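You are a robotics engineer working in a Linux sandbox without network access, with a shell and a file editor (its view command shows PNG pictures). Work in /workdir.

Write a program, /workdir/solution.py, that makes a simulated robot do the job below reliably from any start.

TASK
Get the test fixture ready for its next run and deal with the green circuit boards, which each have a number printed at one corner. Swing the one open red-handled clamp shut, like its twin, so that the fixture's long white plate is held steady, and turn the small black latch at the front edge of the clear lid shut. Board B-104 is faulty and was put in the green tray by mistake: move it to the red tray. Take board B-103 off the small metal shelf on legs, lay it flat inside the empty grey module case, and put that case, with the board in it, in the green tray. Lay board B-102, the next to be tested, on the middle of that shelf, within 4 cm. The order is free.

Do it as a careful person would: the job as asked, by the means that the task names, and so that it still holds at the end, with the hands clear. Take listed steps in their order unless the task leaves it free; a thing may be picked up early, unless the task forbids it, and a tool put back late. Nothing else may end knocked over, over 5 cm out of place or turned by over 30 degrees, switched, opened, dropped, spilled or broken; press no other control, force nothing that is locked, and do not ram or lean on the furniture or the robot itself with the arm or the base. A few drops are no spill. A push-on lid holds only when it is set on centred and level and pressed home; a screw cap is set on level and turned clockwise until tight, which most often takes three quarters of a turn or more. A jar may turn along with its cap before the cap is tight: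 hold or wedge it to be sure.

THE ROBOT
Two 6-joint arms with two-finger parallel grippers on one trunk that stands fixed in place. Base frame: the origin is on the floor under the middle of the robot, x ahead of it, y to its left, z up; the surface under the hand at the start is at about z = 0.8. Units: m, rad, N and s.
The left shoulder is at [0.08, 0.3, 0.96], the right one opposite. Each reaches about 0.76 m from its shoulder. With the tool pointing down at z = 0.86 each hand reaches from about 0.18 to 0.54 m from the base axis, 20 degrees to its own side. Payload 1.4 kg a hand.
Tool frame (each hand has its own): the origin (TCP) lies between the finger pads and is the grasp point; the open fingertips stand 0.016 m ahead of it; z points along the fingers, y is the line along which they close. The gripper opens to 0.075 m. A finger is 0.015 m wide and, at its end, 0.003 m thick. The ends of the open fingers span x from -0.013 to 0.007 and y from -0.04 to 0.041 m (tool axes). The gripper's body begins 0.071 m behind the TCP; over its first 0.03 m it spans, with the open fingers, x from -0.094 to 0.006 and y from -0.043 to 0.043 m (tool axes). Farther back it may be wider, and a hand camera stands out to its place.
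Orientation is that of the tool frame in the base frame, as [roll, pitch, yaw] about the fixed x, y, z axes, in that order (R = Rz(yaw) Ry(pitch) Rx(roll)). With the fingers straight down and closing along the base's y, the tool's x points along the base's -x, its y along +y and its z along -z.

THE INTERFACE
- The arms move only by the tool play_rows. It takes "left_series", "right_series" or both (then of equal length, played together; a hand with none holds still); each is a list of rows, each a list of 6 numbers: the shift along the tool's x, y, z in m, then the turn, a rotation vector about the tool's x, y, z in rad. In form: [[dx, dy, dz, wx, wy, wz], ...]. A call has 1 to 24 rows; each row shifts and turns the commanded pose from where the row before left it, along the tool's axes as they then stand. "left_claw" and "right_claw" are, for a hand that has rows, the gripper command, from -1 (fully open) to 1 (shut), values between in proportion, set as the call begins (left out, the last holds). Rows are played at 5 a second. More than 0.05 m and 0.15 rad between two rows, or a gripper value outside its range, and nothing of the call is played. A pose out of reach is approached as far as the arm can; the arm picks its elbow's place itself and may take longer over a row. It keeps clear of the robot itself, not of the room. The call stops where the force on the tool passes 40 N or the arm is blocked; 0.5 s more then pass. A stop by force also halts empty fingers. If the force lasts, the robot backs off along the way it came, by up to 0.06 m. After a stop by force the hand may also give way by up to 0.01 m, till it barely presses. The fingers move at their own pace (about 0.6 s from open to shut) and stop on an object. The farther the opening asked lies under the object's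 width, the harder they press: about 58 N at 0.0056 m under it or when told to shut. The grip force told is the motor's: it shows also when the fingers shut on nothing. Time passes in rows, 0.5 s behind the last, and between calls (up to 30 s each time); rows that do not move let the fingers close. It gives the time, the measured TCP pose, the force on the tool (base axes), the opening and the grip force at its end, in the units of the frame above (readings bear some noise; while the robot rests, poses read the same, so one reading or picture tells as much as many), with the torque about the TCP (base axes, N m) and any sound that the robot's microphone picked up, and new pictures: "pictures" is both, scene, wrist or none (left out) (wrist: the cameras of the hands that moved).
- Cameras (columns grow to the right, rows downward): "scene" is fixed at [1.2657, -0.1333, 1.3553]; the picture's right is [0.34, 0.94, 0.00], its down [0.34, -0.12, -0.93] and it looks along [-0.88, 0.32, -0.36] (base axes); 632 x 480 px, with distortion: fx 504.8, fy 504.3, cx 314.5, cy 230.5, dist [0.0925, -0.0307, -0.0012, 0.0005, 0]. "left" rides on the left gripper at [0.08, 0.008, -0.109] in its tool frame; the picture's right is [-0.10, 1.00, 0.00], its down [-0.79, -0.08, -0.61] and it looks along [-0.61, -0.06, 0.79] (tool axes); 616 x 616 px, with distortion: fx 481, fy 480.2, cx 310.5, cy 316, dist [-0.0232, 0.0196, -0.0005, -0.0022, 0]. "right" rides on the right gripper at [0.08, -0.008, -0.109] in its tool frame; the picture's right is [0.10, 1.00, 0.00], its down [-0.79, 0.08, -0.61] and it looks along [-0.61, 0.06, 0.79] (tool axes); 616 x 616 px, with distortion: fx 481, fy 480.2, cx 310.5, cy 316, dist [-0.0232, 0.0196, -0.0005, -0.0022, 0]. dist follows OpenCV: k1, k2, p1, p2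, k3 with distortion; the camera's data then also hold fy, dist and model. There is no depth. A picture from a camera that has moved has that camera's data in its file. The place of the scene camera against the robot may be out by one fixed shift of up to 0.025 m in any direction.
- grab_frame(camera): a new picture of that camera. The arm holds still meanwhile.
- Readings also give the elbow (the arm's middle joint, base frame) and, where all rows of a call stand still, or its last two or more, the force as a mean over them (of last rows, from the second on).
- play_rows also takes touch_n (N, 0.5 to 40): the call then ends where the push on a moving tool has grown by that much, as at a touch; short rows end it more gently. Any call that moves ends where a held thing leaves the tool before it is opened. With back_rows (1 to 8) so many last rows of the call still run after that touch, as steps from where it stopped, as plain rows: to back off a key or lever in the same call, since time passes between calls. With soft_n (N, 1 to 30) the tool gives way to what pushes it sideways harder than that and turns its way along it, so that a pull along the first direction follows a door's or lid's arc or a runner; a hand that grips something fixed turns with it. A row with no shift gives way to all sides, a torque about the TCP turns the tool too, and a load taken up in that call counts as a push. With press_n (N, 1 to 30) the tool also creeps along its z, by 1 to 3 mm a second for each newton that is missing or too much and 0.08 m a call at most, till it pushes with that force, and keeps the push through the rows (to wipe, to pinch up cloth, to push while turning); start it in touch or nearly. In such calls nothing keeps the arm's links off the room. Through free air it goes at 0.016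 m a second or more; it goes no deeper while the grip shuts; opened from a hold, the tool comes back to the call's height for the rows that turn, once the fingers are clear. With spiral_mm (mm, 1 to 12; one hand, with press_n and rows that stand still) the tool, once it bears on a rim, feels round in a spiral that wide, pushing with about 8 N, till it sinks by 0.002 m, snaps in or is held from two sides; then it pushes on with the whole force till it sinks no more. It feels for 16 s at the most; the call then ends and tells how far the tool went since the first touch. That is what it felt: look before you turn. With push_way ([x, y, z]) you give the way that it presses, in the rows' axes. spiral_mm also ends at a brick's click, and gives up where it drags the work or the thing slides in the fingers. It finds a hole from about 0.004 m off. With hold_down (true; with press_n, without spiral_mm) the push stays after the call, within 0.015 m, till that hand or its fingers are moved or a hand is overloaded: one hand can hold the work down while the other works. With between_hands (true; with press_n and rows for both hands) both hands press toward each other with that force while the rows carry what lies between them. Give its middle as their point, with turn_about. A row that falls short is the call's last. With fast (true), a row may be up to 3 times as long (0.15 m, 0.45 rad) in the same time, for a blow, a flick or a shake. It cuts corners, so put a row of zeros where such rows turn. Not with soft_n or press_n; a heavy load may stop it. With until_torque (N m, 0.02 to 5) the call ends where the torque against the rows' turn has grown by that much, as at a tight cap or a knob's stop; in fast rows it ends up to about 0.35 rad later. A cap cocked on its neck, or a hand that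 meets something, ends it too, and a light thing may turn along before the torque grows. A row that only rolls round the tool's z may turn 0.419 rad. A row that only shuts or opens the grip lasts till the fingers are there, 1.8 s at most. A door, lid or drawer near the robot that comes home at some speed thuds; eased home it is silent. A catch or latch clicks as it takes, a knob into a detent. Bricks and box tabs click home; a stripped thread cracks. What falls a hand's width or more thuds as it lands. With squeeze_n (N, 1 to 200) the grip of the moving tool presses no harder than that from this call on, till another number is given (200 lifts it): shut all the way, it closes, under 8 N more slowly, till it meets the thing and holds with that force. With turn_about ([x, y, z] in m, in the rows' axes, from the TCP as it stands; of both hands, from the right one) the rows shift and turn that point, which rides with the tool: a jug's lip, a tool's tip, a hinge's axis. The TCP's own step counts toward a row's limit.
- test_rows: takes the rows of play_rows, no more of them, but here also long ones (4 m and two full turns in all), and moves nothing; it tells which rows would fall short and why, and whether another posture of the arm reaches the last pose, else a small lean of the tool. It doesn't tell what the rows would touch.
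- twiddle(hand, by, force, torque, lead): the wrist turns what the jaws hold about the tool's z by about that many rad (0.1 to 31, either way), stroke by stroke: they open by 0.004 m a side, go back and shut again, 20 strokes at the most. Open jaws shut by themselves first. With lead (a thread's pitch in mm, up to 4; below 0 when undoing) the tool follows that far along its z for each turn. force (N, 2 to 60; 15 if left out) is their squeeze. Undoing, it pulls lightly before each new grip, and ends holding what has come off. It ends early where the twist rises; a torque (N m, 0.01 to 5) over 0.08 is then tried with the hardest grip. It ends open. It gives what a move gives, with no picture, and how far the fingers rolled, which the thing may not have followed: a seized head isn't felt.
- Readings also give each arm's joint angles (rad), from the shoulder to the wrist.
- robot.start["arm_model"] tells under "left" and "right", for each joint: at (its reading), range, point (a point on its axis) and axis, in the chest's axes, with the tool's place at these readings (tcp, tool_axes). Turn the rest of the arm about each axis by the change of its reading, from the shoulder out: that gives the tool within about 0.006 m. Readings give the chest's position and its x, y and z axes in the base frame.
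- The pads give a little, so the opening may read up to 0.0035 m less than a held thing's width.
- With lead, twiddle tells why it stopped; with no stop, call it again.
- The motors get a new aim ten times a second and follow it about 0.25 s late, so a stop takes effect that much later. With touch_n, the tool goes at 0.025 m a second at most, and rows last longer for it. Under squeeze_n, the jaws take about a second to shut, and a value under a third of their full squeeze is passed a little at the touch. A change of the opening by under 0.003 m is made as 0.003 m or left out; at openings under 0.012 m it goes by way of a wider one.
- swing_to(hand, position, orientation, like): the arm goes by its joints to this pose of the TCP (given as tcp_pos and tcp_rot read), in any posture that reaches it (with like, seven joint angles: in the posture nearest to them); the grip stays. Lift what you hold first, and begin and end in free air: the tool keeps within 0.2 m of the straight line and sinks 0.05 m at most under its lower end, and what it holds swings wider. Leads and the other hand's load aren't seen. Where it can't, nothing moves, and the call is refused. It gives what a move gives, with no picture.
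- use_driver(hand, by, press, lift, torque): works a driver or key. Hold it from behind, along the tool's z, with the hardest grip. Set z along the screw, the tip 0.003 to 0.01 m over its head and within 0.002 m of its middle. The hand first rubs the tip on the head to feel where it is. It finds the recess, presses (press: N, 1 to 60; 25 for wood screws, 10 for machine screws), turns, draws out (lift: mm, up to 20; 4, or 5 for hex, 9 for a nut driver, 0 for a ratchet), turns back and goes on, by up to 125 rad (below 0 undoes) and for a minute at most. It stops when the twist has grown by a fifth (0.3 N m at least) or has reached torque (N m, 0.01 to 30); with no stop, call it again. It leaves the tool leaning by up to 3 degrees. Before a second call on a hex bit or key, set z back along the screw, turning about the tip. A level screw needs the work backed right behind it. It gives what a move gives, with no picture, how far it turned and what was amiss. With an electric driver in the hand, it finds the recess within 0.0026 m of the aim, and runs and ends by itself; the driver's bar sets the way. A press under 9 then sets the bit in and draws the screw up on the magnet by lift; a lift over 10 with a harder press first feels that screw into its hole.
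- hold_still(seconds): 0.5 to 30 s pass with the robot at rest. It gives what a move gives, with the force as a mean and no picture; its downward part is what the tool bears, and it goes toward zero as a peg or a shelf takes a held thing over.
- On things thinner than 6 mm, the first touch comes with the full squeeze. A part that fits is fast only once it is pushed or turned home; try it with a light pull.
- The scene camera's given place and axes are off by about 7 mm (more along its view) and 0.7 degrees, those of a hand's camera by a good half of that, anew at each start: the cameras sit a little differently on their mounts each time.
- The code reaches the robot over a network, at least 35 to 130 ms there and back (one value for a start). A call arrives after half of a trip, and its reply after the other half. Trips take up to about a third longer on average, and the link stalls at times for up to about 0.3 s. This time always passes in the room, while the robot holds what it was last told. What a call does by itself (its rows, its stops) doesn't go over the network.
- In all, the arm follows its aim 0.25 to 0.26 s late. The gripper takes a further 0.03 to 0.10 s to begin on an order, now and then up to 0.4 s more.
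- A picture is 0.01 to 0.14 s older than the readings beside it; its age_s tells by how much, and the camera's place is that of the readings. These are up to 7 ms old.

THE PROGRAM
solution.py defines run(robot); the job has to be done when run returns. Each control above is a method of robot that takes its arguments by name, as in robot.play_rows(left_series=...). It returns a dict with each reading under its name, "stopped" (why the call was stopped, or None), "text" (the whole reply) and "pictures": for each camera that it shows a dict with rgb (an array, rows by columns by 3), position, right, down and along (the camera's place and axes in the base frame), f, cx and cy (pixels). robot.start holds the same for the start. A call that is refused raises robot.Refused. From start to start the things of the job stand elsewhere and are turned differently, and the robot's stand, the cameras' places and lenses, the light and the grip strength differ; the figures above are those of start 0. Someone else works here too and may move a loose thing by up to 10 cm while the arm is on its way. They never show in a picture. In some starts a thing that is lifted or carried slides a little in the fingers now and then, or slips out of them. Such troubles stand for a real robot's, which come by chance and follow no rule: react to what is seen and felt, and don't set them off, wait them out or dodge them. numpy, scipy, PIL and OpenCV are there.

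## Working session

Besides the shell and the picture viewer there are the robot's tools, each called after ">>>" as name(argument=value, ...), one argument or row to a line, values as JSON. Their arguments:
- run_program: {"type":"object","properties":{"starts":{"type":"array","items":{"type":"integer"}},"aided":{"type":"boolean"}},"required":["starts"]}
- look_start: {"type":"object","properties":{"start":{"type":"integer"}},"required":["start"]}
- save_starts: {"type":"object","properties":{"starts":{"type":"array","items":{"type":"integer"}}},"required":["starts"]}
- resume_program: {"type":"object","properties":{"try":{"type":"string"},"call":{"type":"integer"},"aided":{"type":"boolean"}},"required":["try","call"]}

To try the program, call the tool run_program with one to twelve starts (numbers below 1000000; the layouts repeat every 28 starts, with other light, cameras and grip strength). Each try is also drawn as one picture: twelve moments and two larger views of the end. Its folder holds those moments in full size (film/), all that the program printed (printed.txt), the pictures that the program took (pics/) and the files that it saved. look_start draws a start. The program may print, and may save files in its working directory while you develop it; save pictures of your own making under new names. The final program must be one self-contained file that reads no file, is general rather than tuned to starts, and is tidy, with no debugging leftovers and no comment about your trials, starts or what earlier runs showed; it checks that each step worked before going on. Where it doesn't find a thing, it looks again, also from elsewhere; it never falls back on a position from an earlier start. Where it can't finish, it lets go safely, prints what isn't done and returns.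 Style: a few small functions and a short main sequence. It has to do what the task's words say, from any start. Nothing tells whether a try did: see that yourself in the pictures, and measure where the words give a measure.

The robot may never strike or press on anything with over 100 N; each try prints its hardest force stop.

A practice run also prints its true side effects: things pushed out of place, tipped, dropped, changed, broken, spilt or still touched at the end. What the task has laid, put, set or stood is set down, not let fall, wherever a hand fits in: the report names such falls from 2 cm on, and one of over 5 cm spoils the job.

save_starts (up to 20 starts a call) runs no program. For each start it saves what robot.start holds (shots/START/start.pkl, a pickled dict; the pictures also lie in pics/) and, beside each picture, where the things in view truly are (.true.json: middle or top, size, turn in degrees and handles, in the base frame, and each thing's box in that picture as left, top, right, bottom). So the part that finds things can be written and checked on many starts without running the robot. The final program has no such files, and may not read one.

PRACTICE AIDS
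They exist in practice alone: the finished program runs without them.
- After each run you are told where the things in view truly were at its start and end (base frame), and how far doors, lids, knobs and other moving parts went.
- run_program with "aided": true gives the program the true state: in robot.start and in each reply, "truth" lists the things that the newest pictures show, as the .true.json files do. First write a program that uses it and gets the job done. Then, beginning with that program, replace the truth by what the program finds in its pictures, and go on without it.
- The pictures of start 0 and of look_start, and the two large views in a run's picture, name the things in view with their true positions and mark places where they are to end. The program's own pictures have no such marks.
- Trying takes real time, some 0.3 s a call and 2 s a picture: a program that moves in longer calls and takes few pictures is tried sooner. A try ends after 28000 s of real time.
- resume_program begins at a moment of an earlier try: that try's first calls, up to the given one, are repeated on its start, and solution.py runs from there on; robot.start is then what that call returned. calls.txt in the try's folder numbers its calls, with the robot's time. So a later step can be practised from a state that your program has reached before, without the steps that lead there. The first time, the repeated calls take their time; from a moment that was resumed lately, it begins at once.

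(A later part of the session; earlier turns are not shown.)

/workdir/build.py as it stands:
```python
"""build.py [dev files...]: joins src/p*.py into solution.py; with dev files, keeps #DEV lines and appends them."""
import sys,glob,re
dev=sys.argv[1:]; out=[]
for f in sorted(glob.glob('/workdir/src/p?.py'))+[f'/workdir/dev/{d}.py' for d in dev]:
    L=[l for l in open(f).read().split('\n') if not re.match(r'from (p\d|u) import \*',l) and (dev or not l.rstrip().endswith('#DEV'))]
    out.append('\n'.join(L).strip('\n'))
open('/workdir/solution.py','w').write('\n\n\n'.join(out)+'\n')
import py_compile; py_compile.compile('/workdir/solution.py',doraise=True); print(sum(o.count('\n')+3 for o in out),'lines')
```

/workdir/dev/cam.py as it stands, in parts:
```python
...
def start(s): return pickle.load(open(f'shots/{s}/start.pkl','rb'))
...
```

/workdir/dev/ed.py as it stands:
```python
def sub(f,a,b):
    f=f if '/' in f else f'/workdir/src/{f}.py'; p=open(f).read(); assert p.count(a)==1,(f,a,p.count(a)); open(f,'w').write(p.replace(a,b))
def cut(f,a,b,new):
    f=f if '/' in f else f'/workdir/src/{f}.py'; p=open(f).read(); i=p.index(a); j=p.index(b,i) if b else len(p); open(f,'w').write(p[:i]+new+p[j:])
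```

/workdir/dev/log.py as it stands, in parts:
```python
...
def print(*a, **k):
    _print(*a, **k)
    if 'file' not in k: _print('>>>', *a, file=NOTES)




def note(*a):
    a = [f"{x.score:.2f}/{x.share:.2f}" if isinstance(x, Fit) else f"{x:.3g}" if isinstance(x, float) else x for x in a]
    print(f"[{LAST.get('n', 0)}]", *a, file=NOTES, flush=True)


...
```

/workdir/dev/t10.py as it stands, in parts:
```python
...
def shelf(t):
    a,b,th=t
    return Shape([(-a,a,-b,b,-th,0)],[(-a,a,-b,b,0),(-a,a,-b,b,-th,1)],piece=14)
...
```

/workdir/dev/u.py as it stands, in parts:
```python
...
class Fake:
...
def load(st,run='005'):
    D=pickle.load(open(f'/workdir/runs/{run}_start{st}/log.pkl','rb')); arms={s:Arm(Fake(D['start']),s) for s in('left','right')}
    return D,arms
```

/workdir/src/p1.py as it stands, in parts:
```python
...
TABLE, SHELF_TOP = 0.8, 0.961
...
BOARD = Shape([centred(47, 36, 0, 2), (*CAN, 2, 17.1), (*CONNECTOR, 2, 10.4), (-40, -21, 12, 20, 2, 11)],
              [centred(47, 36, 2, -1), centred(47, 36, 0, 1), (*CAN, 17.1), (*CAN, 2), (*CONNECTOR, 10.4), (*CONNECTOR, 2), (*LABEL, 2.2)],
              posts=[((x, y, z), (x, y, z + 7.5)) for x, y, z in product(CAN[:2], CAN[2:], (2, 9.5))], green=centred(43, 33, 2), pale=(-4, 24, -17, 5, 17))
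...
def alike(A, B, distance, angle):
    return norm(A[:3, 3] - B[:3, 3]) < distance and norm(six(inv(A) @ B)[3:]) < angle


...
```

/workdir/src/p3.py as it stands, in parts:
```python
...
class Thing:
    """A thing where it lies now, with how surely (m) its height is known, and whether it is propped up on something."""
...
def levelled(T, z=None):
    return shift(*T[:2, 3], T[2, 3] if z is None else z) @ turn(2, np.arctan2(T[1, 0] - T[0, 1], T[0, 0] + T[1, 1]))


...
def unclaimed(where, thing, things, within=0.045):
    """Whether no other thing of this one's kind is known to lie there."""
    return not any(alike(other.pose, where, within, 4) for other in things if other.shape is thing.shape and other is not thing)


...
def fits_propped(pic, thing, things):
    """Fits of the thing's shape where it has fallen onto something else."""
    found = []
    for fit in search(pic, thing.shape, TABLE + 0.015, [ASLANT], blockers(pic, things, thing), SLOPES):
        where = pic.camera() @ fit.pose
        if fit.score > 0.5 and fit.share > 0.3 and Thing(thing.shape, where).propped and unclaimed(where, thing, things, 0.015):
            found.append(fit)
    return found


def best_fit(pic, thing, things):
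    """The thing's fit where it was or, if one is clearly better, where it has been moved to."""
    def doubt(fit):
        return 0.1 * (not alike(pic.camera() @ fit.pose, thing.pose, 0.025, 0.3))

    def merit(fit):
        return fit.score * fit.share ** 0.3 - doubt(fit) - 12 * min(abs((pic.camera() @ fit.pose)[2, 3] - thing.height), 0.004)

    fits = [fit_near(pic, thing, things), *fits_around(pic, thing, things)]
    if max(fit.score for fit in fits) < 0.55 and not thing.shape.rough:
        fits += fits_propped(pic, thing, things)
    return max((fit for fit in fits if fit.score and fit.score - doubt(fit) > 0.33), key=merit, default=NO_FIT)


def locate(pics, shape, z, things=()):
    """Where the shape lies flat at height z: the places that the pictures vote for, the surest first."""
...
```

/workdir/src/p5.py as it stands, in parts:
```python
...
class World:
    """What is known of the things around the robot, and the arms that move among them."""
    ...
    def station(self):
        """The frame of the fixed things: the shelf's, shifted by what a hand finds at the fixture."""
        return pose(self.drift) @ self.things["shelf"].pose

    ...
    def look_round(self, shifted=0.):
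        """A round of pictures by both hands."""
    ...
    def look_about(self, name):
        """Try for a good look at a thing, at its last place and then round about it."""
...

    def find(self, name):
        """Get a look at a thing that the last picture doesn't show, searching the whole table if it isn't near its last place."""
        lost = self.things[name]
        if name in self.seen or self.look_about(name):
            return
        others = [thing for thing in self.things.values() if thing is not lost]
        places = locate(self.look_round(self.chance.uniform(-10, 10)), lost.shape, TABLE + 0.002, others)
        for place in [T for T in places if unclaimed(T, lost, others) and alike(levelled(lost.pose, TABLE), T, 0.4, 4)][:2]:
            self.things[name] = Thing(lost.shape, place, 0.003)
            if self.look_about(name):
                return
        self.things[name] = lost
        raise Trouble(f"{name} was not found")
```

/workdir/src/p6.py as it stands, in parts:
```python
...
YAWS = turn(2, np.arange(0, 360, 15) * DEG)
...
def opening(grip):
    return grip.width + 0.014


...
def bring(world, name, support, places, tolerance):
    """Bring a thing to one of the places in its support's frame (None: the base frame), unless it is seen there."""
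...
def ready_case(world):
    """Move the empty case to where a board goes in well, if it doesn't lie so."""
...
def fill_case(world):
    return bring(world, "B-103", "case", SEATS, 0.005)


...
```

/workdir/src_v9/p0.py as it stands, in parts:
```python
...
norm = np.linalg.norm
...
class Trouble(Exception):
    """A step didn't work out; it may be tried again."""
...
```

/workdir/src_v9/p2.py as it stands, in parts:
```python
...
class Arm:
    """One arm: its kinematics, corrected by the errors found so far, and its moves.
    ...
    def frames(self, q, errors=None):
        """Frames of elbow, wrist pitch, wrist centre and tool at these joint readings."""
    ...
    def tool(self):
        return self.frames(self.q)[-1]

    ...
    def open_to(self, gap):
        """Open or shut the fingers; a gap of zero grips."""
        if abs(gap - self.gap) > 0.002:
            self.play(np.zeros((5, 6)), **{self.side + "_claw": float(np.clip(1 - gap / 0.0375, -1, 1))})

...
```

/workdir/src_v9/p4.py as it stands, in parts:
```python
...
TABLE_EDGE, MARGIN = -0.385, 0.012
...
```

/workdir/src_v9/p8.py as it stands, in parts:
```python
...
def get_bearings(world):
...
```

```bash
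cd /workdir && PYTHONPATH=dev python3 - <<'E'
from ed import sub
sub('p3', '''    if max(fit.score for fit in fits) < 0.55 and not thing.shape.rough:
        fits += fits_propped(pic, thing, things)
''','''    flat = max(fit.score for fit in fits)
    if flat < 0.55 and not thing.shape.rough:
        fits += [fit for fit in fits_propped(pic, thing, things) if fit.score > max(flat + 0.08, 0.5)]
''')
sub('p3','''if fit.score > 0.5 and fit.share > 0.3 and Thing(''','''if fit.share > 0.3 and Thing(''')
E
cat > dev/drop3.py <<'E'
_follow, FALLEN, SEED = Arm.follow, {}, 0
def follow(arm, poses, **options):
    """Practice only: once per board, open the fingers somewhere on a high part of the way."""
    held = arm.held
    if held and held.name in ('B-102', 'B-103') and FALLEN.get(held.name, 0) < 1 and len(poses) > 2:
        rng = np.random.default_rng(int(abs(arm.robot.start['left_tcp_pos'][0]) * 1e4) + len(FALLEN) + SEED)
        where = (poses @ held.pose)[:, :3, 3]; shelf = WORLD[0].station()[:3, 3]
        ok = np.nonzero((where[:, 2] > TABLE + 0.08) & (abs(where - shelf)[:, :2].max(1) > 0.045))[0]
        if len(ok):
            i = rng.choice(ok); _follow(arm, poses[:i + 1], **options)
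            FALLEN[held.name] = 1; note('FALL', held.name, ((arm.tool() @ held.pose)[:3, 3] - (*shelf[:2], TABLE)) * 1000)
            arm.open_to(opening(held.grip)); _follow(arm, poses[i:i + 2], **options)
            raise Trouble('(test fall)')
    _follow(arm, poses, **options)
Arm.follow = follow
WORLD = []
def _run(robot):
    world = World(robot); WORLD.append(world); get_bearings(world); ready_case(world); world.seen = {}
    print(fill_case(world), bring(world, "B-102", "shelf", YAWS, 0.02))
_find = World.find
def find(world, name):
    WORLD.append(0)
    if len(WORLD) > 22: raise KeyboardInterrupt
    _find(world, name)
World.find = find
_run0 = _run
def _run(robot):
    try: _run0(robot)
    except KeyboardInterrupt: print('GAVE UP')
E
python3 build.py log drop3
```

```text
1518 lines
```

>>> run_program(
  starts=[1,2,14,15,17,21],
  aided=true,
)

```text
start 1: the program ran to its end; ended at 341 s after 174 calls; force stops 0; side effects: none; picture: runs/052_start1/film.png
truly, at the start (base frame, m): console-side clamp lever middle [0.83, 0.241, 0.932], turned to 58.0 degrees (shut 0.0, open 58.0); lid latch middle [0.727, -0.216, 0.936], turned to 90.0 degrees (shut 0.0, open 90.0); circuit board middle [0.45, -0.18, 0.813], turned 90.0 degrees; red tray top [0.381, 0.285, 0.803], turned -116.0 degrees; circuit board middle [0.627, 0.056, 0.97], turned 5.0 degrees; grey module case middle [0.457, 0.021, 0.807], turned 99.0 degrees; green tray top [0.45, -0.18, 0.803], turned 90.0 degrees; circuit board middle [0.318, 0.0, 0.809], turned 12.0 degrees; pick-off shelf top [0.64, 0.076, 0.961], turned 90.0 degrees; reject tray middle [0.381, 0.285, 0.811], turned -116.0 degrees; pass tray middle [0.45, -0.18, 0.811], turned 90.0 degrees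; programming plug middle [0.55, 0.345, 0.847], turned 90.0 degrees; flash button middle [0.552, 0.398, 0.835], slid to -0.0 (shut 0.0, open 0.004); electronics module middle [0.612, 0.235, 0.81], turned 93.0 degrees; module cover middle [0.62, 0.235, 0.818], turned 93.0 degrees; emergency stop button middle [0.56, 0.485, 0.886], slid to 0.0 (shut 0.0, open 0.008)
truly, at the end (base frame, m): console-side clamp lever middle [0.83, 0.241, 0.932], turned to 58.0 degrees (shut 0.0, open 58.0); lid latch middle [0.727, -0.216, 0.936], turned to 90.0 degrees (shut 0.0, open 90.0); circuit board middle [0.45, -0.18, 0.813], turned 90.0 degrees; red tray top [0.381, 0.285, 0.803], turned -116.0 degrees; circuit board middle [0.465, 0.02, 0.811], turned 9.0 degrees; grey module case middle [0.456, 0.021, 0.807], turned 99.0 degrees; green tray top [0.45, -0.18, 0.803], turned 90.0 degrees; circuit board middle [0.638, 0.064, 0.97], turned -15.0 degrees; pick-off shelf top [0.64, 0.076, 0.961], turned 90.0 degrees; console-side clamp arm middle [0.83, 0.205, 0.953], turned to 88.0 degrees (shut 0.0, open 90.0); module cover middle [0.62, 0.235, 0.818], turned 93.0 degrees; electronics module middle [0.612, 0.235, 0.81], turned 93.0 degrees; circuit board middle [0.842, -0.073, 0.909], turned 90.0 degrees; sprung pressure fingers middle [0.841, -0.083, 0.919], slid to 0.0014 (shut 0.0, open 0.003); acrylic fixture lid middle [0.851, -0.081, 0.931], turned to -0.0 degrees (shut 0.0, open 72.0); white nest plate middle [0.842, -0.088, 0.9], turned 90.0 degrees
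truly, parts that move: console-side clamp lever turns from 0 (shut) to 58 (open) degrees: 58 at the start, 58 to 58 on the way, 58 at the end; lid latch turns from 0 (shut) to 90 (open) degrees: 90 at the start, 90 to 90 on the way, 90 at the end; flash button slides from 0 (shut) to 4 (open) mm: -0 at the start, -0 to -0 on the way, -0 at the end; emergency stop button slides from 0 (shut) to 8 (open) mm: 0 at the start, 0 to 0 on the way, 0 at the end; reset button slides from 0 (shut) to 4 (open) mm: -0 at the start, -0 to -0 on the way, -0 at the end; console-side clamp arm turns from 0 (shut) to 90 (open) degrees: 88 at the start, 88 to 88 on the way, 88 at the end; sprung pressure fingers slides from 0 (shut) to 3 (open) mm: 1.4 at the start, 1.4 to 1.4 on the way, 1.4 at the end; acrylic fixture lid turns from 0 (shut) to 72 (open) degrees: -0 at the start, -0 to -0 on the way, -0 at the end
B-103: (test fall)
B-102: (test fall)
True True

start 2: the program ran to its end; ended at 325 s after 177 calls; force stops 0; side effects: none; picture: runs/052_start2/film.png
truly, at the start (base frame, m): console-side clamp lever middle [0.78, 0.091, 0.932], turned to 58.0 degrees (shut 0.0, open 58.0); lid latch middle [0.677, -0.366, 0.936], turned to 90.0 degrees (shut 0.0, open 90.0); circuit board middle [0.4, -0.33, 0.813], turned 90.0 degrees; circuit board middle [0.615, -0.077, 0.97], turned 2.0 degrees; grey module case middle [0.42, -0.121, 0.807], turned 158.0 degrees; green tray top [0.4, -0.33, 0.803], turned 90.0 degrees; circuit board middle [0.268, -0.143, 0.809], turned -166.0 degrees; pick-off shelf top [0.59, -0.074, 0.961], turned 90.0 degrees; pass tray middle [0.4, -0.33, 0.811], turned 90.0 degrees; emergency stop button middle [0.51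, 0.335, 0.886], slid to 0.0 (shut 0.0, open 0.008); flash button middle [0.502, 0.248, 0.835], slid to -0.0 (shut 0.0, open 0.004); programming plug middle [0.5, 0.195, 0.847], turned 90.0 degrees; reset button middle [0.505, 0.425, 0.867], slid to -0.0 (shut 0.0, open 0.004); start button middle [0.505, 0.465, 0.867], slid to -0.0 (shut 0.0, open 0.004); module cover middle [0.32, 0.5, 0.818], turned 90.0 degrees; electronics module middle [0.312, 0.5, 0.81], turned 90.0 degrees
truly, at the end (base frame, m): console-side clamp lever middle [0.78, 0.091, 0.932], turned to 58.0 degrees (shut 0.0, open 58.0); lid latch middle [0.677, -0.366, 0.936], turned to 90.0 degrees (shut 0.0, open 90.0); circuit board middle [0.4, -0.33, 0.813], turned 90.0 degrees; circuit board middle [0.423, -0.112, 0.811], turned 68.0 degrees; grey module case middle [0.42, -0.121, 0.807], turned 158.0 degrees; green tray top [0.4, -0.33, 0.803], turned 90.0 degrees; circuit board middle [0.588, -0.085, 0.97], turned 120.0 degrees; pick-off shelf top [0.59, -0.074, 0.961], turned 90.0 degrees; module cover middle [0.32, 0.5, 0.818], turned 90.0 degrees; electronics module middle [0.312, 0.5, 0.81], turned 90.0 degrees; console-side clamp arm middle [0.78, 0.055, 0.953], turned to 88.0 degrees (shut 0.0, open 90.0); module cover middle [0.57, 0.086, 0.818], turned 93.0 degrees; electronics module middle [0.562, 0.085, 0.81], turned 93.0 degrees; circuit board middle [0.792, -0.223, 0.909], turned 90.0 degrees; sprung pressure fingers middle [0.791, -0.233, 0.919], slid to 0.0014 (shut 0.0, open 0.003); acrylic fixture lid middle [0.801, -0.231, 0.931], turned to -0.0 degrees (shut 0.0, open 72.0)
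truly, parts that move: console-side clamp lever turns from 0 (shut) to 58 (open) degrees: 58 at the start, 58 to 58 on the way, 58 at the end; lid latch turns from 0 (shut) to 90 (open) degrees: 90 at the start, 90 to 90 on the way, 90 at the end; emergency stop button slides from 0 (shut) to 8 (open) mm: 0 at the start, 0 to 0 on the way, 0 at the end; flash button slides from 0 (shut) to 4 (open) mm: -0 at the start, -0 to -0 on the way, -0 at the end; reset button slides from 0 (shut) to 4 (open) mm: -0 at the start, -0 to -0 on the way, -0 at the end; start button slides from 0 (shut) to 4 (open) mm: -0 at the start, -0 to -0 on the way, -0 at the end; tester power switch turns from 0 (shut) to 60 (open) degrees: 60 at the start, 60 to 60 on the way, 60 at the end; press ram slides from 0 (shut) to 60 (open) mm: -0 at the start, -0 to -0 on the way, -0 at the end
B-103: (test fall)
B-102: (test fall)
True True

start 14: the program ran to its end; ended at 303 s after 173 calls; force stops 0; side effects: none; picture: runs/052_start14/film.png
truly, at the start (base frame, m): console-side clamp lever middle [0.78, 0.291, 0.932], turned to 58.0 degrees (shut 0.0, open 58.0); lid latch middle [0.677, -0.166, 0.936], turned to 90.0 degrees (shut 0.0, open 90.0); circuit board middle [0.4, -0.13, 0.813], turned 90.0 degrees; red tray top [0.364, 0.286, 0.803], turned 64.0 degrees; circuit board middle [0.618, 0.103, 0.97], turned 94.0 degrees; grey module case middle [0.442, 0.111, 0.807], turned 109.0 degrees; green tray top [0.4, -0.13, 0.803], turned 90.0 degrees; circuit board middle [0.239, 0.064, 0.809], turned 115.0 degrees; pick-off shelf top [0.59, 0.126, 0.961], turned 90.0 degrees; reject tray middle [0.364, 0.286, 0.811], turned 64.0 degrees; programming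 plug middle [0.5, 0.395, 0.847], turned 90.0 degrees; electronics module middle [0.562, 0.285, 0.81], turned 93.0 degrees; module cover middle [0.57, 0.285, 0.818], turned 93.0 degrees; flash button middle [0.502, 0.448, 0.835], slid to -0.0 (shut 0.0, open 0.004); pass tray middle [0.4, -0.13, 0.811], turned 90.0 degrees; grey case cover middle [0.55, -0.385, 0.806], turned 94.0 degrees
truly, at the end (base frame, m): console-side clamp lever middle [0.78, 0.291, 0.932], turned to 58.0 degrees (shut 0.0, open 58.0); lid latch middle [0.677, -0.166, 0.936], turned to 90.0 degrees (shut 0.0, open 90.0); circuit board middle [0.4, -0.13, 0.813], turned 90.0 degrees; circuit board middle [0.451, 0.112, 0.811], turned 19.0 degrees; grey module case middle [0.442, 0.111, 0.807], turned 109.0 degrees; green tray top [0.4, -0.13, 0.803], turned 90.0 degrees; circuit board middle [0.589, 0.114, 0.97], turned 75.0 degrees; pick-off shelf top [0.59, 0.126, 0.961], turned 90.0 degrees; console-side clamp arm middle [0.78, 0.255, 0.953], turned to 88.0 degrees (shut 0.0, open 90.0); module cover middle [0.57, 0.285, 0.818], turned 93.0 degrees; electronics module middle [0.562, 0.285, 0.81], turned 93.0 degrees; circuit board middle [0.792, -0.023, 0.909], turned 90.0 degrees; sprung pressure fingers middle [0.791, -0.033, 0.919], slid to 0.0014 (shut 0.0, open 0.003); programming lead middle [0.622, 0.323, 0.813]; acrylic fixture lid middle [0.801, -0.031, 0.931], turned to -0.0 degrees (shut 0.0, open 72.0); white nest plate middle [0.792, -0.038, 0.9], turned 90.0 degrees
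truly, parts that move: console-side clamp lever turns from 0 (shut) to 58 (open) degrees: 58 at the start, 58 to 58 on the way, 58 at the end; lid latch turns from 0 (shut) to 90 (open) degrees: 90 at the start, 90 to 90 on the way, 90 at the end; flash button slides from 0 (shut) to 4 (open) mm: -0 at the start, -0 to -0 on the way, -0 at the end; emergency stop button slides from 0 (shut) to 8 (open) mm: 0 at the start, 0 to 0 on the way, 0 at the end; reset button slides from 0 (shut) to 4 (open) mm: -0 at the start, -0 to -0 on the way, -0 at the end; console-side clamp arm turns from 0 (shut) to 90 (open) degrees: 88 at the start, 88 to 88 on the way, 88 at the end; sprung pressure fingers slides from 0 (shut) to 3 (open) mm: 1.4 at the start, 1.4 to 1.4 on the way, 1.4 at the end; acrylic fixture lid turns from 0 (shut) to 72 (open) degrees: -0 at the start, -0 to -0 on the way, -0 at the end
B-103: (test fall)
B-103: it is no longer where it was
B-102: (test fall)
True True

start 15: the program ran to its end; ended at 291 s after 165 calls; force stops 0; side effects: none; picture: runs/052_start15/film.png
truly, at the start (base frame, m): console-side clamp lever middle [0.78, 0.391, 0.932], turned to 58.0 degrees (shut 0.0, open 58.0); lid latch middle [0.677, -0.066, 0.936], turned to 90.0 degrees (shut 0.0, open 90.0); circuit board middle [0.4, -0.03, 0.813], turned 90.0 degrees; red tray top [0.363, 0.339, 0.803], turned 104.0 degrees; circuit board middle [0.614, 0.225, 0.97], turned -91.0 degrees; grey module case middle [0.413, 0.137, 0.807], turned -51.0 degrees; green tray top [0.4, -0.03, 0.803], turned 90.0 degrees; circuit board middle [0.269, 0.164, 0.809], turned 117.0 degrees; pick-off shelf top [0.59, 0.226, 0.961], turned 90.0 degrees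; reject tray middle [0.363, 0.339, 0.811], turned 104.0 degrees; grey case cover middle [0.55, -0.285, 0.806], turned 94.0 degrees; electronics module middle [0.562, 0.385, 0.81], turned 93.0 degrees; module cover middle [0.57, 0.385, 0.818], turned 93.0 degrees; programming plug middle [0.5, 0.495, 0.847], turned 90.0 degrees; programming lead middle [0.622, 0.423, 0.813]; flash button middle [0.502, 0.548, 0.835], slid to -0.0 (shut 0.0, open 0.004)
truly, at the end (base frame, m): console-side clamp lever middle [0.78, 0.391, 0.932], turned to 58.0 degrees (shut 0.0, open 58.0); lid latch middle [0.677, -0.066, 0.936], turned to 90.0 degrees (shut 0.0, open 90.0); circuit board middle [0.4, -0.031, 0.813], turned 90.0 degrees; red tray top [0.363, 0.339, 0.803], turned 104.0 degrees; circuit board middle [0.403, 0.149, 0.811], turned 28.0 degrees; grey module case middle [0.411, 0.154, 0.807], turned -62.0 degrees; green tray top [0.4, -0.032, 0.803], turned 90.0 degrees; circuit board middle [0.589, 0.214, 0.97], turned 165.0 degrees; pick-off shelf top [0.59, 0.226, 0.961], turned 90.0 degrees; console-side clamp arm middle [0.78, 0.355, 0.953], turned to 88.0 degrees (shut 0.0, open 90.0); module cover middle [0.57, 0.385, 0.818], turned 93.0 degrees; electronics module middle [0.562, 0.385, 0.81], turned 93.0 degrees; sprung pressure fingers middle [0.791, 0.067, 0.919], slid to 0.0014 (shut 0.0, open 0.003); circuit board middle [0.792, 0.077, 0.909], turned 90.0 degrees; acrylic fixture lid middle [0.801, 0.069, 0.931], turned to -0.0 degrees (shut 0.0, open 72.0); white nest plate middle [0.792, 0.062, 0.9], turned 90.0 degrees
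truly, parts that move: console-side clamp lever turns from 0 (shut) to 58 (open) degrees: 58 at the start, 58 to 58 on the way, 58 at the end; lid latch turns from 0 (shut) to 90 (open) degrees: 90 at the start, 90 to 90 on the way, 90 at the end; flash button slides from 0 (shut) to 4 (open) mm: -0 at the start, -0 to -0 on the way, -0 at the end; emergency stop button slides from 0 (shut) to 8 (open) mm: 0 at the start, 0 to 0 on the way, 0 at the end; console-side clamp arm turns from 0 (shut) to 90 (open) degrees: 88 at the start, 88 to 88 on the way, 88 at the end; sprung pressure fingers slides from 0 (shut) to 3 (open) mm: 1.4 at the start, 1.4 to 1.4 on the way, 1.4 at the end; acrylic fixture lid turns from 0 (shut) to 72 (open) degrees: -0 at the start, -0 to -0 on the way, -0 at the end
B-103: (test fall)
B-102: (test fall)
True True

start 17: the program ran to its end; ended at 991 s after 579 calls; force stops 0; side effects: none; picture: runs/052_start17/film.png
truly, at the start (base frame, m): console-side clamp lever middle [0.78, 0.191, 0.932], turned to 58.0 degrees (shut 0.0, open 58.0); lid latch middle [0.677, -0.266, 0.936], turned to 90.0 degrees (shut 0.0, open 90.0); circuit board middle [0.4, -0.23, 0.813], turned 90.0 degrees; circuit board middle [0.608, 0.003, 0.97], turned 81.0 degrees; grey module case middle [0.424, -0.053, 0.807], turned -89.0 degrees; green tray top [0.4, -0.23, 0.803], turned 90.0 degrees; circuit board middle [0.253, -0.064, 0.809], turned -166.0 degrees; pick-off shelf top [0.59, 0.026, 0.961], turned 90.0 degrees; pass tray middle [0.4, -0.23, 0.811], turned 90.0 degrees; programming plug middle [0.5, 0.295, 0.847], turned 90.0 degrees; flash button middle [0.502, 0.348, 0.835], slid to -0.0 (shut 0.0, open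 0.004); emergency stop button middle [0.51, 0.435, 0.886], slid to 0.0 (shut 0.0, open 0.008); electronics module middle [0.562, 0.185, 0.81], turned 93.0 degrees; module cover middle [0.57, 0.185, 0.818], turned 93.0 degrees; reject tray middle [0.284, 0.107, 0.811], turned -17.0 degrees; reset button middle [0.505, 0.525, 0.867], slid to -0.0 (shut 0.0, open 0.004)
truly, at the end (base frame, m): console-side clamp lever middle [0.78, 0.191, 0.932], turned to 58.0 degrees (shut 0.0, open 58.0); lid latch middle [0.677, -0.266, 0.936], turned to 90.0 degrees (shut 0.0, open 90.0); circuit board middle [0.4, -0.23, 0.813], turned 90.0 degrees; circuit board middle [0.538, 0.022, 0.97], turned 84.0 degrees; grey module case middle [0.424, -0.053, 0.807], turned -89.0 degrees; green tray top [0.4, -0.23, 0.803], turned 90.0 degrees; circuit board middle [0.253, -0.064, 0.809], turned -166.0 degrees; pick-off shelf top [0.59, 0.026, 0.961], turned 90.0 degrees; pass tray middle [0.4, -0.23, 0.811], turned 90.0 degrees; reject tray middle [0.284, 0.107, 0.811], turned -17.0 degrees; module cover middle [0.32, 0.6, 0.818], turned 90.0 degrees; electronics module middle [0.312, 0.6, 0.81], turned 90.0 degrees; emergency stop button middle [0.51, 0.435, 0.886], slid to 0.0 (shut 0.0, open 0.008); reset button middle [0.505, 0.525, 0.867], slid to -0.0 (shut 0.0, open 0.004); flash button middle [0.502, 0.348, 0.835], slid to -0.0 (shut 0.0, open 0.004); programming plug middle [0.5, 0.295, 0.847], turned 90.0 degrees
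truly, parts that move: console-side clamp lever turns from 0 (shut) to 58 (open) degrees: 58 at the start, 58 to 58 on the way, 58 at the end; lid latch turns from 0 (shut) to 90 (open) degrees: 90 at the start, 90 to 90 on the way, 90 at the end; flash button slides from 0 (shut) to 4 (open) mm: -0 at the start, -0 to -0 on the way, -0 at the end; emergency stop button slides from 0 (shut) to 8 (open) mm: 0 at the start, 0 to 0 on the way, 0 at the end; reset button slides from 0 (shut) to 4 (open) mm: -0 at the start, -0 to -0 on the way, -0 at the end; start button slides from 0 (shut) to 4 (open) mm: -0 at the start, -0 to -0 on the way, -0 at the end; console-side clamp arm turns from 0 (shut) to 90 (open) degrees: 88 at the start, 88 to 88 on the way, 88 at the end; sprung pressure fingers slides from 0 (shut) to 3 (open) mm: 1.4 at the start, 1.4 to 1.4 on the way, 1.4 at the end
B-103: (test fall)
B-103: B-103 was not found
B-103: B-103 was not found
B-103: B-103 was not found
B-103: B-103 was not found
B-103: no free way
B-103: B-103 was not found
B-103: B-103 was not found
B-103: B-103 was not found
B-103: B-103 was not found
GAVE UP

start 21: the program ran to its end; ended at 1294 s after 798 calls; force stops 0; side effects: board on the floor; picture: runs/052_start21/film.png
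truly, at the start (base frame, m): console-side clamp lever middle [0.78, 0.391, 0.932], turned to 58.0 degrees (shut 0.0, open 58.0); lid latch middle [0.677, -0.066, 0.936], turned to 90.0 degrees (shut 0.0, open 90.0); circuit board middle [0.4, -0.03, 0.813], turned 90.0 degrees; red tray top [0.339, 0.382, 0.803], turned -164.0 degrees; circuit board middle [0.581, 0.204, 0.97], turned -34.0 degrees; grey module case middle [0.427, 0.14, 0.807], turned -48.0 degrees; green tray top [0.4, -0.03, 0.803], turned 90.0 degrees; circuit board middle [0.248, 0.171, 0.809], turned 52.0 degrees; pick-off shelf top [0.59, 0.226, 0.961], turned 90.0 degrees; reject tray middle [0.339, 0.382, 0.811], turned -164.0 degrees; grey case cover middle [0.55, -0.285, 0.806], turned 94.0 degrees; electronics module middle [0.562, 0.385, 0.81], turned 93.0 degrees; module cover middle [0.57, 0.385, 0.818], turned 93.0 degrees; programming plug middle [0.5, 0.495, 0.847], turned 90.0 degrees; programming lead middle [0.622, 0.423, 0.813]; flash button middle [0.502, 0.548, 0.835], slid to -0.0 (shut 0.0, open 0.004)
truly, at the end (base frame, m): console-side clamp lever middle [0.78, 0.391, 0.932], turned to 58.0 degrees (shut 0.0, open 58.0); lid latch middle [0.677, -0.066, 0.936], turned to 90.0 degrees (shut 0.0, open 90.0); circuit board middle [0.4, -0.03, 0.813], turned 90.0 degrees; circuit board middle [0.422, 0.134, 0.811], turned -138.0 degrees; grey module case middle [0.427, 0.14, 0.807], turned -48.0 degrees; green tray top [0.4, -0.03, 0.803], turned 90.0 degrees; pick-off shelf top [0.59, 0.226, 0.961], turned 90.0 degrees; reject tray middle [0.34, 0.382, 0.811], turned -165.0 degrees; programming plug middle [0.5, 0.495, 0.847], turned 90.0 degrees; flash button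 middle [0.502, 0.548, 0.835], slid to -0.0 (shut 0.0, open 0.004); emergency stop button middle [0.51, 0.635, 0.886], slid to 0.0 (shut 0.0, open 0.008); grey case cover middle [0.55, -0.285, 0.806], turned 94.0 degrees; module cover middle [0.57, 0.385, 0.818], turned 93.0 degrees; electronics module middle [0.562, 0.385, 0.81], turned 93.0 degrees; circuit board middle [0.617, -0.485, 0.813], turned 93.0 degrees; board tray middle [0.57, -0.545, 0.811], turned 90.0 degrees
truly, parts that move: console-side clamp lever turns from 0 (shut) to 58 (open) degrees: 58 at the start, 58 to 58 on the way, 58 at the end; lid latch turns from 0 (shut) to 90 (open) degrees: 90 at the start, 90 to 90 on the way, 90 at the end; flash button slides from 0 (shut) to 4 (open) mm: -0 at the start, -0 to -0 on the way, -0 at the end; emergency stop button slides from 0 (shut) to 8 (open) mm: 0 at the start, 0 to 0 on the way, 0 at the end; console-side clamp arm turns from 0 (shut) to 90 (open) degrees: 88 at the start, 88 to 88 on the way, 88 at the end; sprung pressure fingers slides from 0 (shut) to 3 (open) mm: 1.4 at the start, 1.4 to 1.4 on the way, 1.4 at the end; acrylic fixture lid turns from 0 (shut) to 72 (open) degrees: -0 at the start, -0 to -0 on the way, -0 at the end
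B-103: (test fall)
B-102: (test fall)
B-102: B-102 was not found
B-102: B-102 was not found
B-102: B-102 was not found
B-102: B-102 was not found
B-102: B-102 was not found
B-102: B-102 was not found
B-102: B-102 was not found
B-102: B-102 was not found
B-102: B-102 was not found
B-102: B-102 was not found
B-102: B-102 was not found
B-102: B-102 was not found
True False
```

```bash
cd /workdir && for s in 1 2 14 15 17 21; do echo == $s; grep -A3 -E "FALL" runs/052_start$s/notes.txt | grep -E "FALL|look" | sed -E 's/(green tray|red tray|shelf|case) [0-9.\/]+\[[^]]*\][-0-9.]+( \| )?//g; s/  */ /g' | cut -c1-120; done; grep -E "PLAN" runs/052_start21/notes.txt
```

```text
== 1
[97] FALL B-103 [-51. 32.7 196.2]
[101] look#35 l B-103 | B-103 0.75/0.35[-1.5 -0.1 1.9]0.1
[103] look#36 l case | 
[143] FALL B-102 [-173.7 -3.2 146.8]
[147] look#48 l B-102 | 
== 2
[72] FALL B-103 [-45.4 131.6 168.1]
[76] look#28 r B-103 | 
[150] FALL B-102 [-150.9 -46.7 173. ]
[154] look#48 r B-102 | 
== 14
[67] FALL B-103 [-50. 30. 201.]
[71] look#28 l B-103 | 
[73] look#29 l B-103 | B-103 0.55/0.55[-1.3 2.2 -0.4]0.1
[143] FALL B-102 [-291.8 -19. 86.4]
[147] look#51 l B-102 | 
== 15
[64] FALL B-103 [-81.5 -79.6 184.4]
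[68] look#26 l B-103 | 
[134] FALL B-102 [-244.8 -32.1 107. ]
[138] look#46 l B-102 | 
== 17
[63] FALL B-103 [-52.9 8.9 186.3]
[67] look#27 l B-103 | 
[69] look#28 l B-103 | 
== 21
[66] FALL B-103 [-207.2 -165.7 128.7]
[70] look#27 l B-103 | 
[134] FALL B-102 [-85.1 -1.8 192.3]
[138] look#45 l B-102 | 
[140] look#46 l B-102 | 
[53] PLAN B-103 left 0.0582 40 True [2.1 4.6 inf]
[72] PLAN B-103 left 0.0458 10 False [0.7 0.7 0.7]
[98] PLAN B-102 left 0.0458 0 True [0.6 4.5 inf]
[121] PLAN B-102 left 0.0458 40 False [1.7 1.5 1.5]
```

```bash
cd /workdir && PYTHONPATH=dev python3 - <<'E'
from ed import sub
sub('p5', '''    def find(self, name):
        """Get a look at a thing that the last picture doesn't show, searching the whole table if it isn't near its last place."""
        lost = self.things[name]
        if name in self.seen or self.look_about(name):
            return
        others = [thing for thing in self.things.values() if thing is not lost]
        places = locate(self.look_round(self.chance.uniform(-10, 10)), lost.shape, TABLE + 0.002, others)
        for place in [T for T in places if unclaimed(T, lost, others) and alike(levelled(lost.pose, TABLE), T, 0.4, 4)][:2]:
''','''    def other_places(self, lost):
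        """Where else a thing may be: on the shelf, if that is close by and empty, or where a round of pictures suggests."""
        others, shelf = [thing for thing in self.things.values() if thing is not lost], levelled(self.station())
        if lost.shape is BOARD and norm((shelf - lost.pose)[:2, 3]) < 0.2 and unclaimed(shelf, lost, others, 0.1):
            yield shelf
        places = locate(self.look_round(self.chance.uniform(-10, 10)), lost.shape, TABLE + 0.002, others)
        yield from [T for T in places if unclaimed(T, lost, others) and alike(levelled(lost.pose, TABLE), T, 0.4, 4)][:2]

    def find(self, name):
        """Get a look at a thing, unless the last picture shows it."""
        lost = self.things[name]
        if name in self.seen or self.look_about(name):
            return
        for place in self.other_places(lost):
''')
E
cat > dev/t111.py <<'E'
from show import *
for run in sorted(glob.glob('/workdir/runs/03[5-9]*')+glob.glob('/workdir/runs/05[12]*')):
    try: D=pickle.load(open(run+'/log.pkl','rb'))
    except Exception: continue
    L=[l for l in D['log'] if 'things' in l]; sh=L[-1]['things']['shelf'][1][:3,3]; out=[]
    arms={s:Arm(Fake(D['start']),s) for s in('left','right')}
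    for l in L: arms[l['side']].errors=l['errors']
    P=np.vstack([arms[t['side']].frames(t['path'])[-1][:,:3,3] for t in D['trace'] if t['held']])
    x=(P[:,0]-sh[0]-TABLE_EDGE)*1000; z=(P[:,2]-TABLE)*1000
    print(run[14:],len(P),'min x %.0f at z %.0f'%(x.min(),z[x.argmin()]),'share<30: %.2f'%(x<30).mean(),'high(>90): %.2f'%(z>90).mean(), 'high&near %.2f'%((z>80)&(x<70)).mean())
E
./py dev/t111.py
```

```text
035_start171 261 min x 62 at z 22 share<30: 0.00 high(>90): 0.44 high&near 0.00
035_start176 267 min x 80 at z 39 share<30: 0.00 high(>90): 0.33 high&near 0.00
035_start178 293 min x 32 at z 37 share<30: 0.00 high(>90): 0.33 high&near 0.01
035_start181 258 min x 47 at z 65 share<30: 0.00 high(>90): 0.46 high&near 0.00
035_start199 251 min x 62 at z 22 share<30: 0.00 high(>90): 0.31 high&near 0.00
037_start207 482 min x 18 at z 69 share<30: 0.07 high(>90): 0.43 high&near 0.01
037_start212 200 min x 83 at z 65 share<30: 0.00 high(>90): 0.46 high&near 0.00
037_start214 279 min x -30 at z 45 share<30: 0.19 high(>90): 0.17 high&near 0.00
037_start215 333 min x 18 at z 71 share<30: 0.10 high(>90): 0.22 high&near 0.01
038_start234 72 min x 151 at z 68 share<30: 0.00 high(>90): 0.00 high&near 0.00
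038_start236 172 min x 60 at z 19 share<30: 0.00 high(>90): 0.37 high&near 0.02
038_start237 198 min x 50 at z 67 share<30: 0.00 high(>90): 0.46 high&near 0.01
038_start238 245 min x 32 at z 69 share<30: 0.00 high(>90): 0.39 high&near 0.00
038_start241 241 min x 41 at z 20 share<30: 0.00 high(>90): 0.24 high&near 0.00
038_start242 248 min x 59 at z 68 share<30: 0.00 high(>90): 0.27 high&near 0.00
039_start253 314 min x 81 at z 69 share<30: 0.00 high(>90): 0.31 high&near 0.00
039_start260 225 min x 79 at z 39 share<30: 0.00 high(>90): 0.45 high&near 0.00
039_start262 244 min x 30 at z 56 share<30: 0.00 high(>90): 0.29 high&near 0.00
039_start271 298 min x 40 at z 71 share<30: 0.00 high(>90): 0.38 high&near 0.01
039_start277 268 min x 54 at z 19 share<30: 0.00 high(>90): 0.48 high&near 0.00
039_start278 266 min x 60 at z 39 share<30: 0.00 high(>90): 0.28 high&near 0.00
051_start11 272 min x 28 at z 71 share<30: 0.01 high(>90): 0.40 high&near 0.00
051_start13 288 min x 45 at z 64 share<30: 0.00 high(>90): 0.23 high&near 0.00
051_start18 266 min x 62 at z 72 share<30: 0.00 high(>90): 0.22 high&near 0.00
051_start4 255 min x 42 at z 22 share<30: 0.00 high(>90): 0.26 high&near 0.00
051_start6 247 min x 81 at z 63 share<30: 0.00 high(>90): 0.26 high&near 0.00
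052_start1 163 min x 70 at z 67 share<30: 0.00 high(>90): 0.77 high&near 0.00
052_start14 157 min x 32 at z 71 share<30: 0.00 high(>90): 0.50 high&near 0.00
052_start15 156 min x 43 at z 74 share<30: 0.00 high(>90): 0.39 high&near 0.00
052_start17 18 min x 301 at z 202 share<30: 0.00 high(>90): 1.00 high&near 0.00
052_start2 156 min x 55 at z 22 share<30: 0.00 high(>90): 0.72 high&near 0.00
052_start21 117 min x 44 at z 22 share<30: 0.00 high(>90): 0.34 high&near 0.02
```

```bash
cd /workdir && sed -i 's/len(WORLD) > 22/len(WORLD) > 26 or LAST.get("n", 0) > 420/' dev/drop3.py && python3 build.py log drop3
```

```text
1524 lines
```

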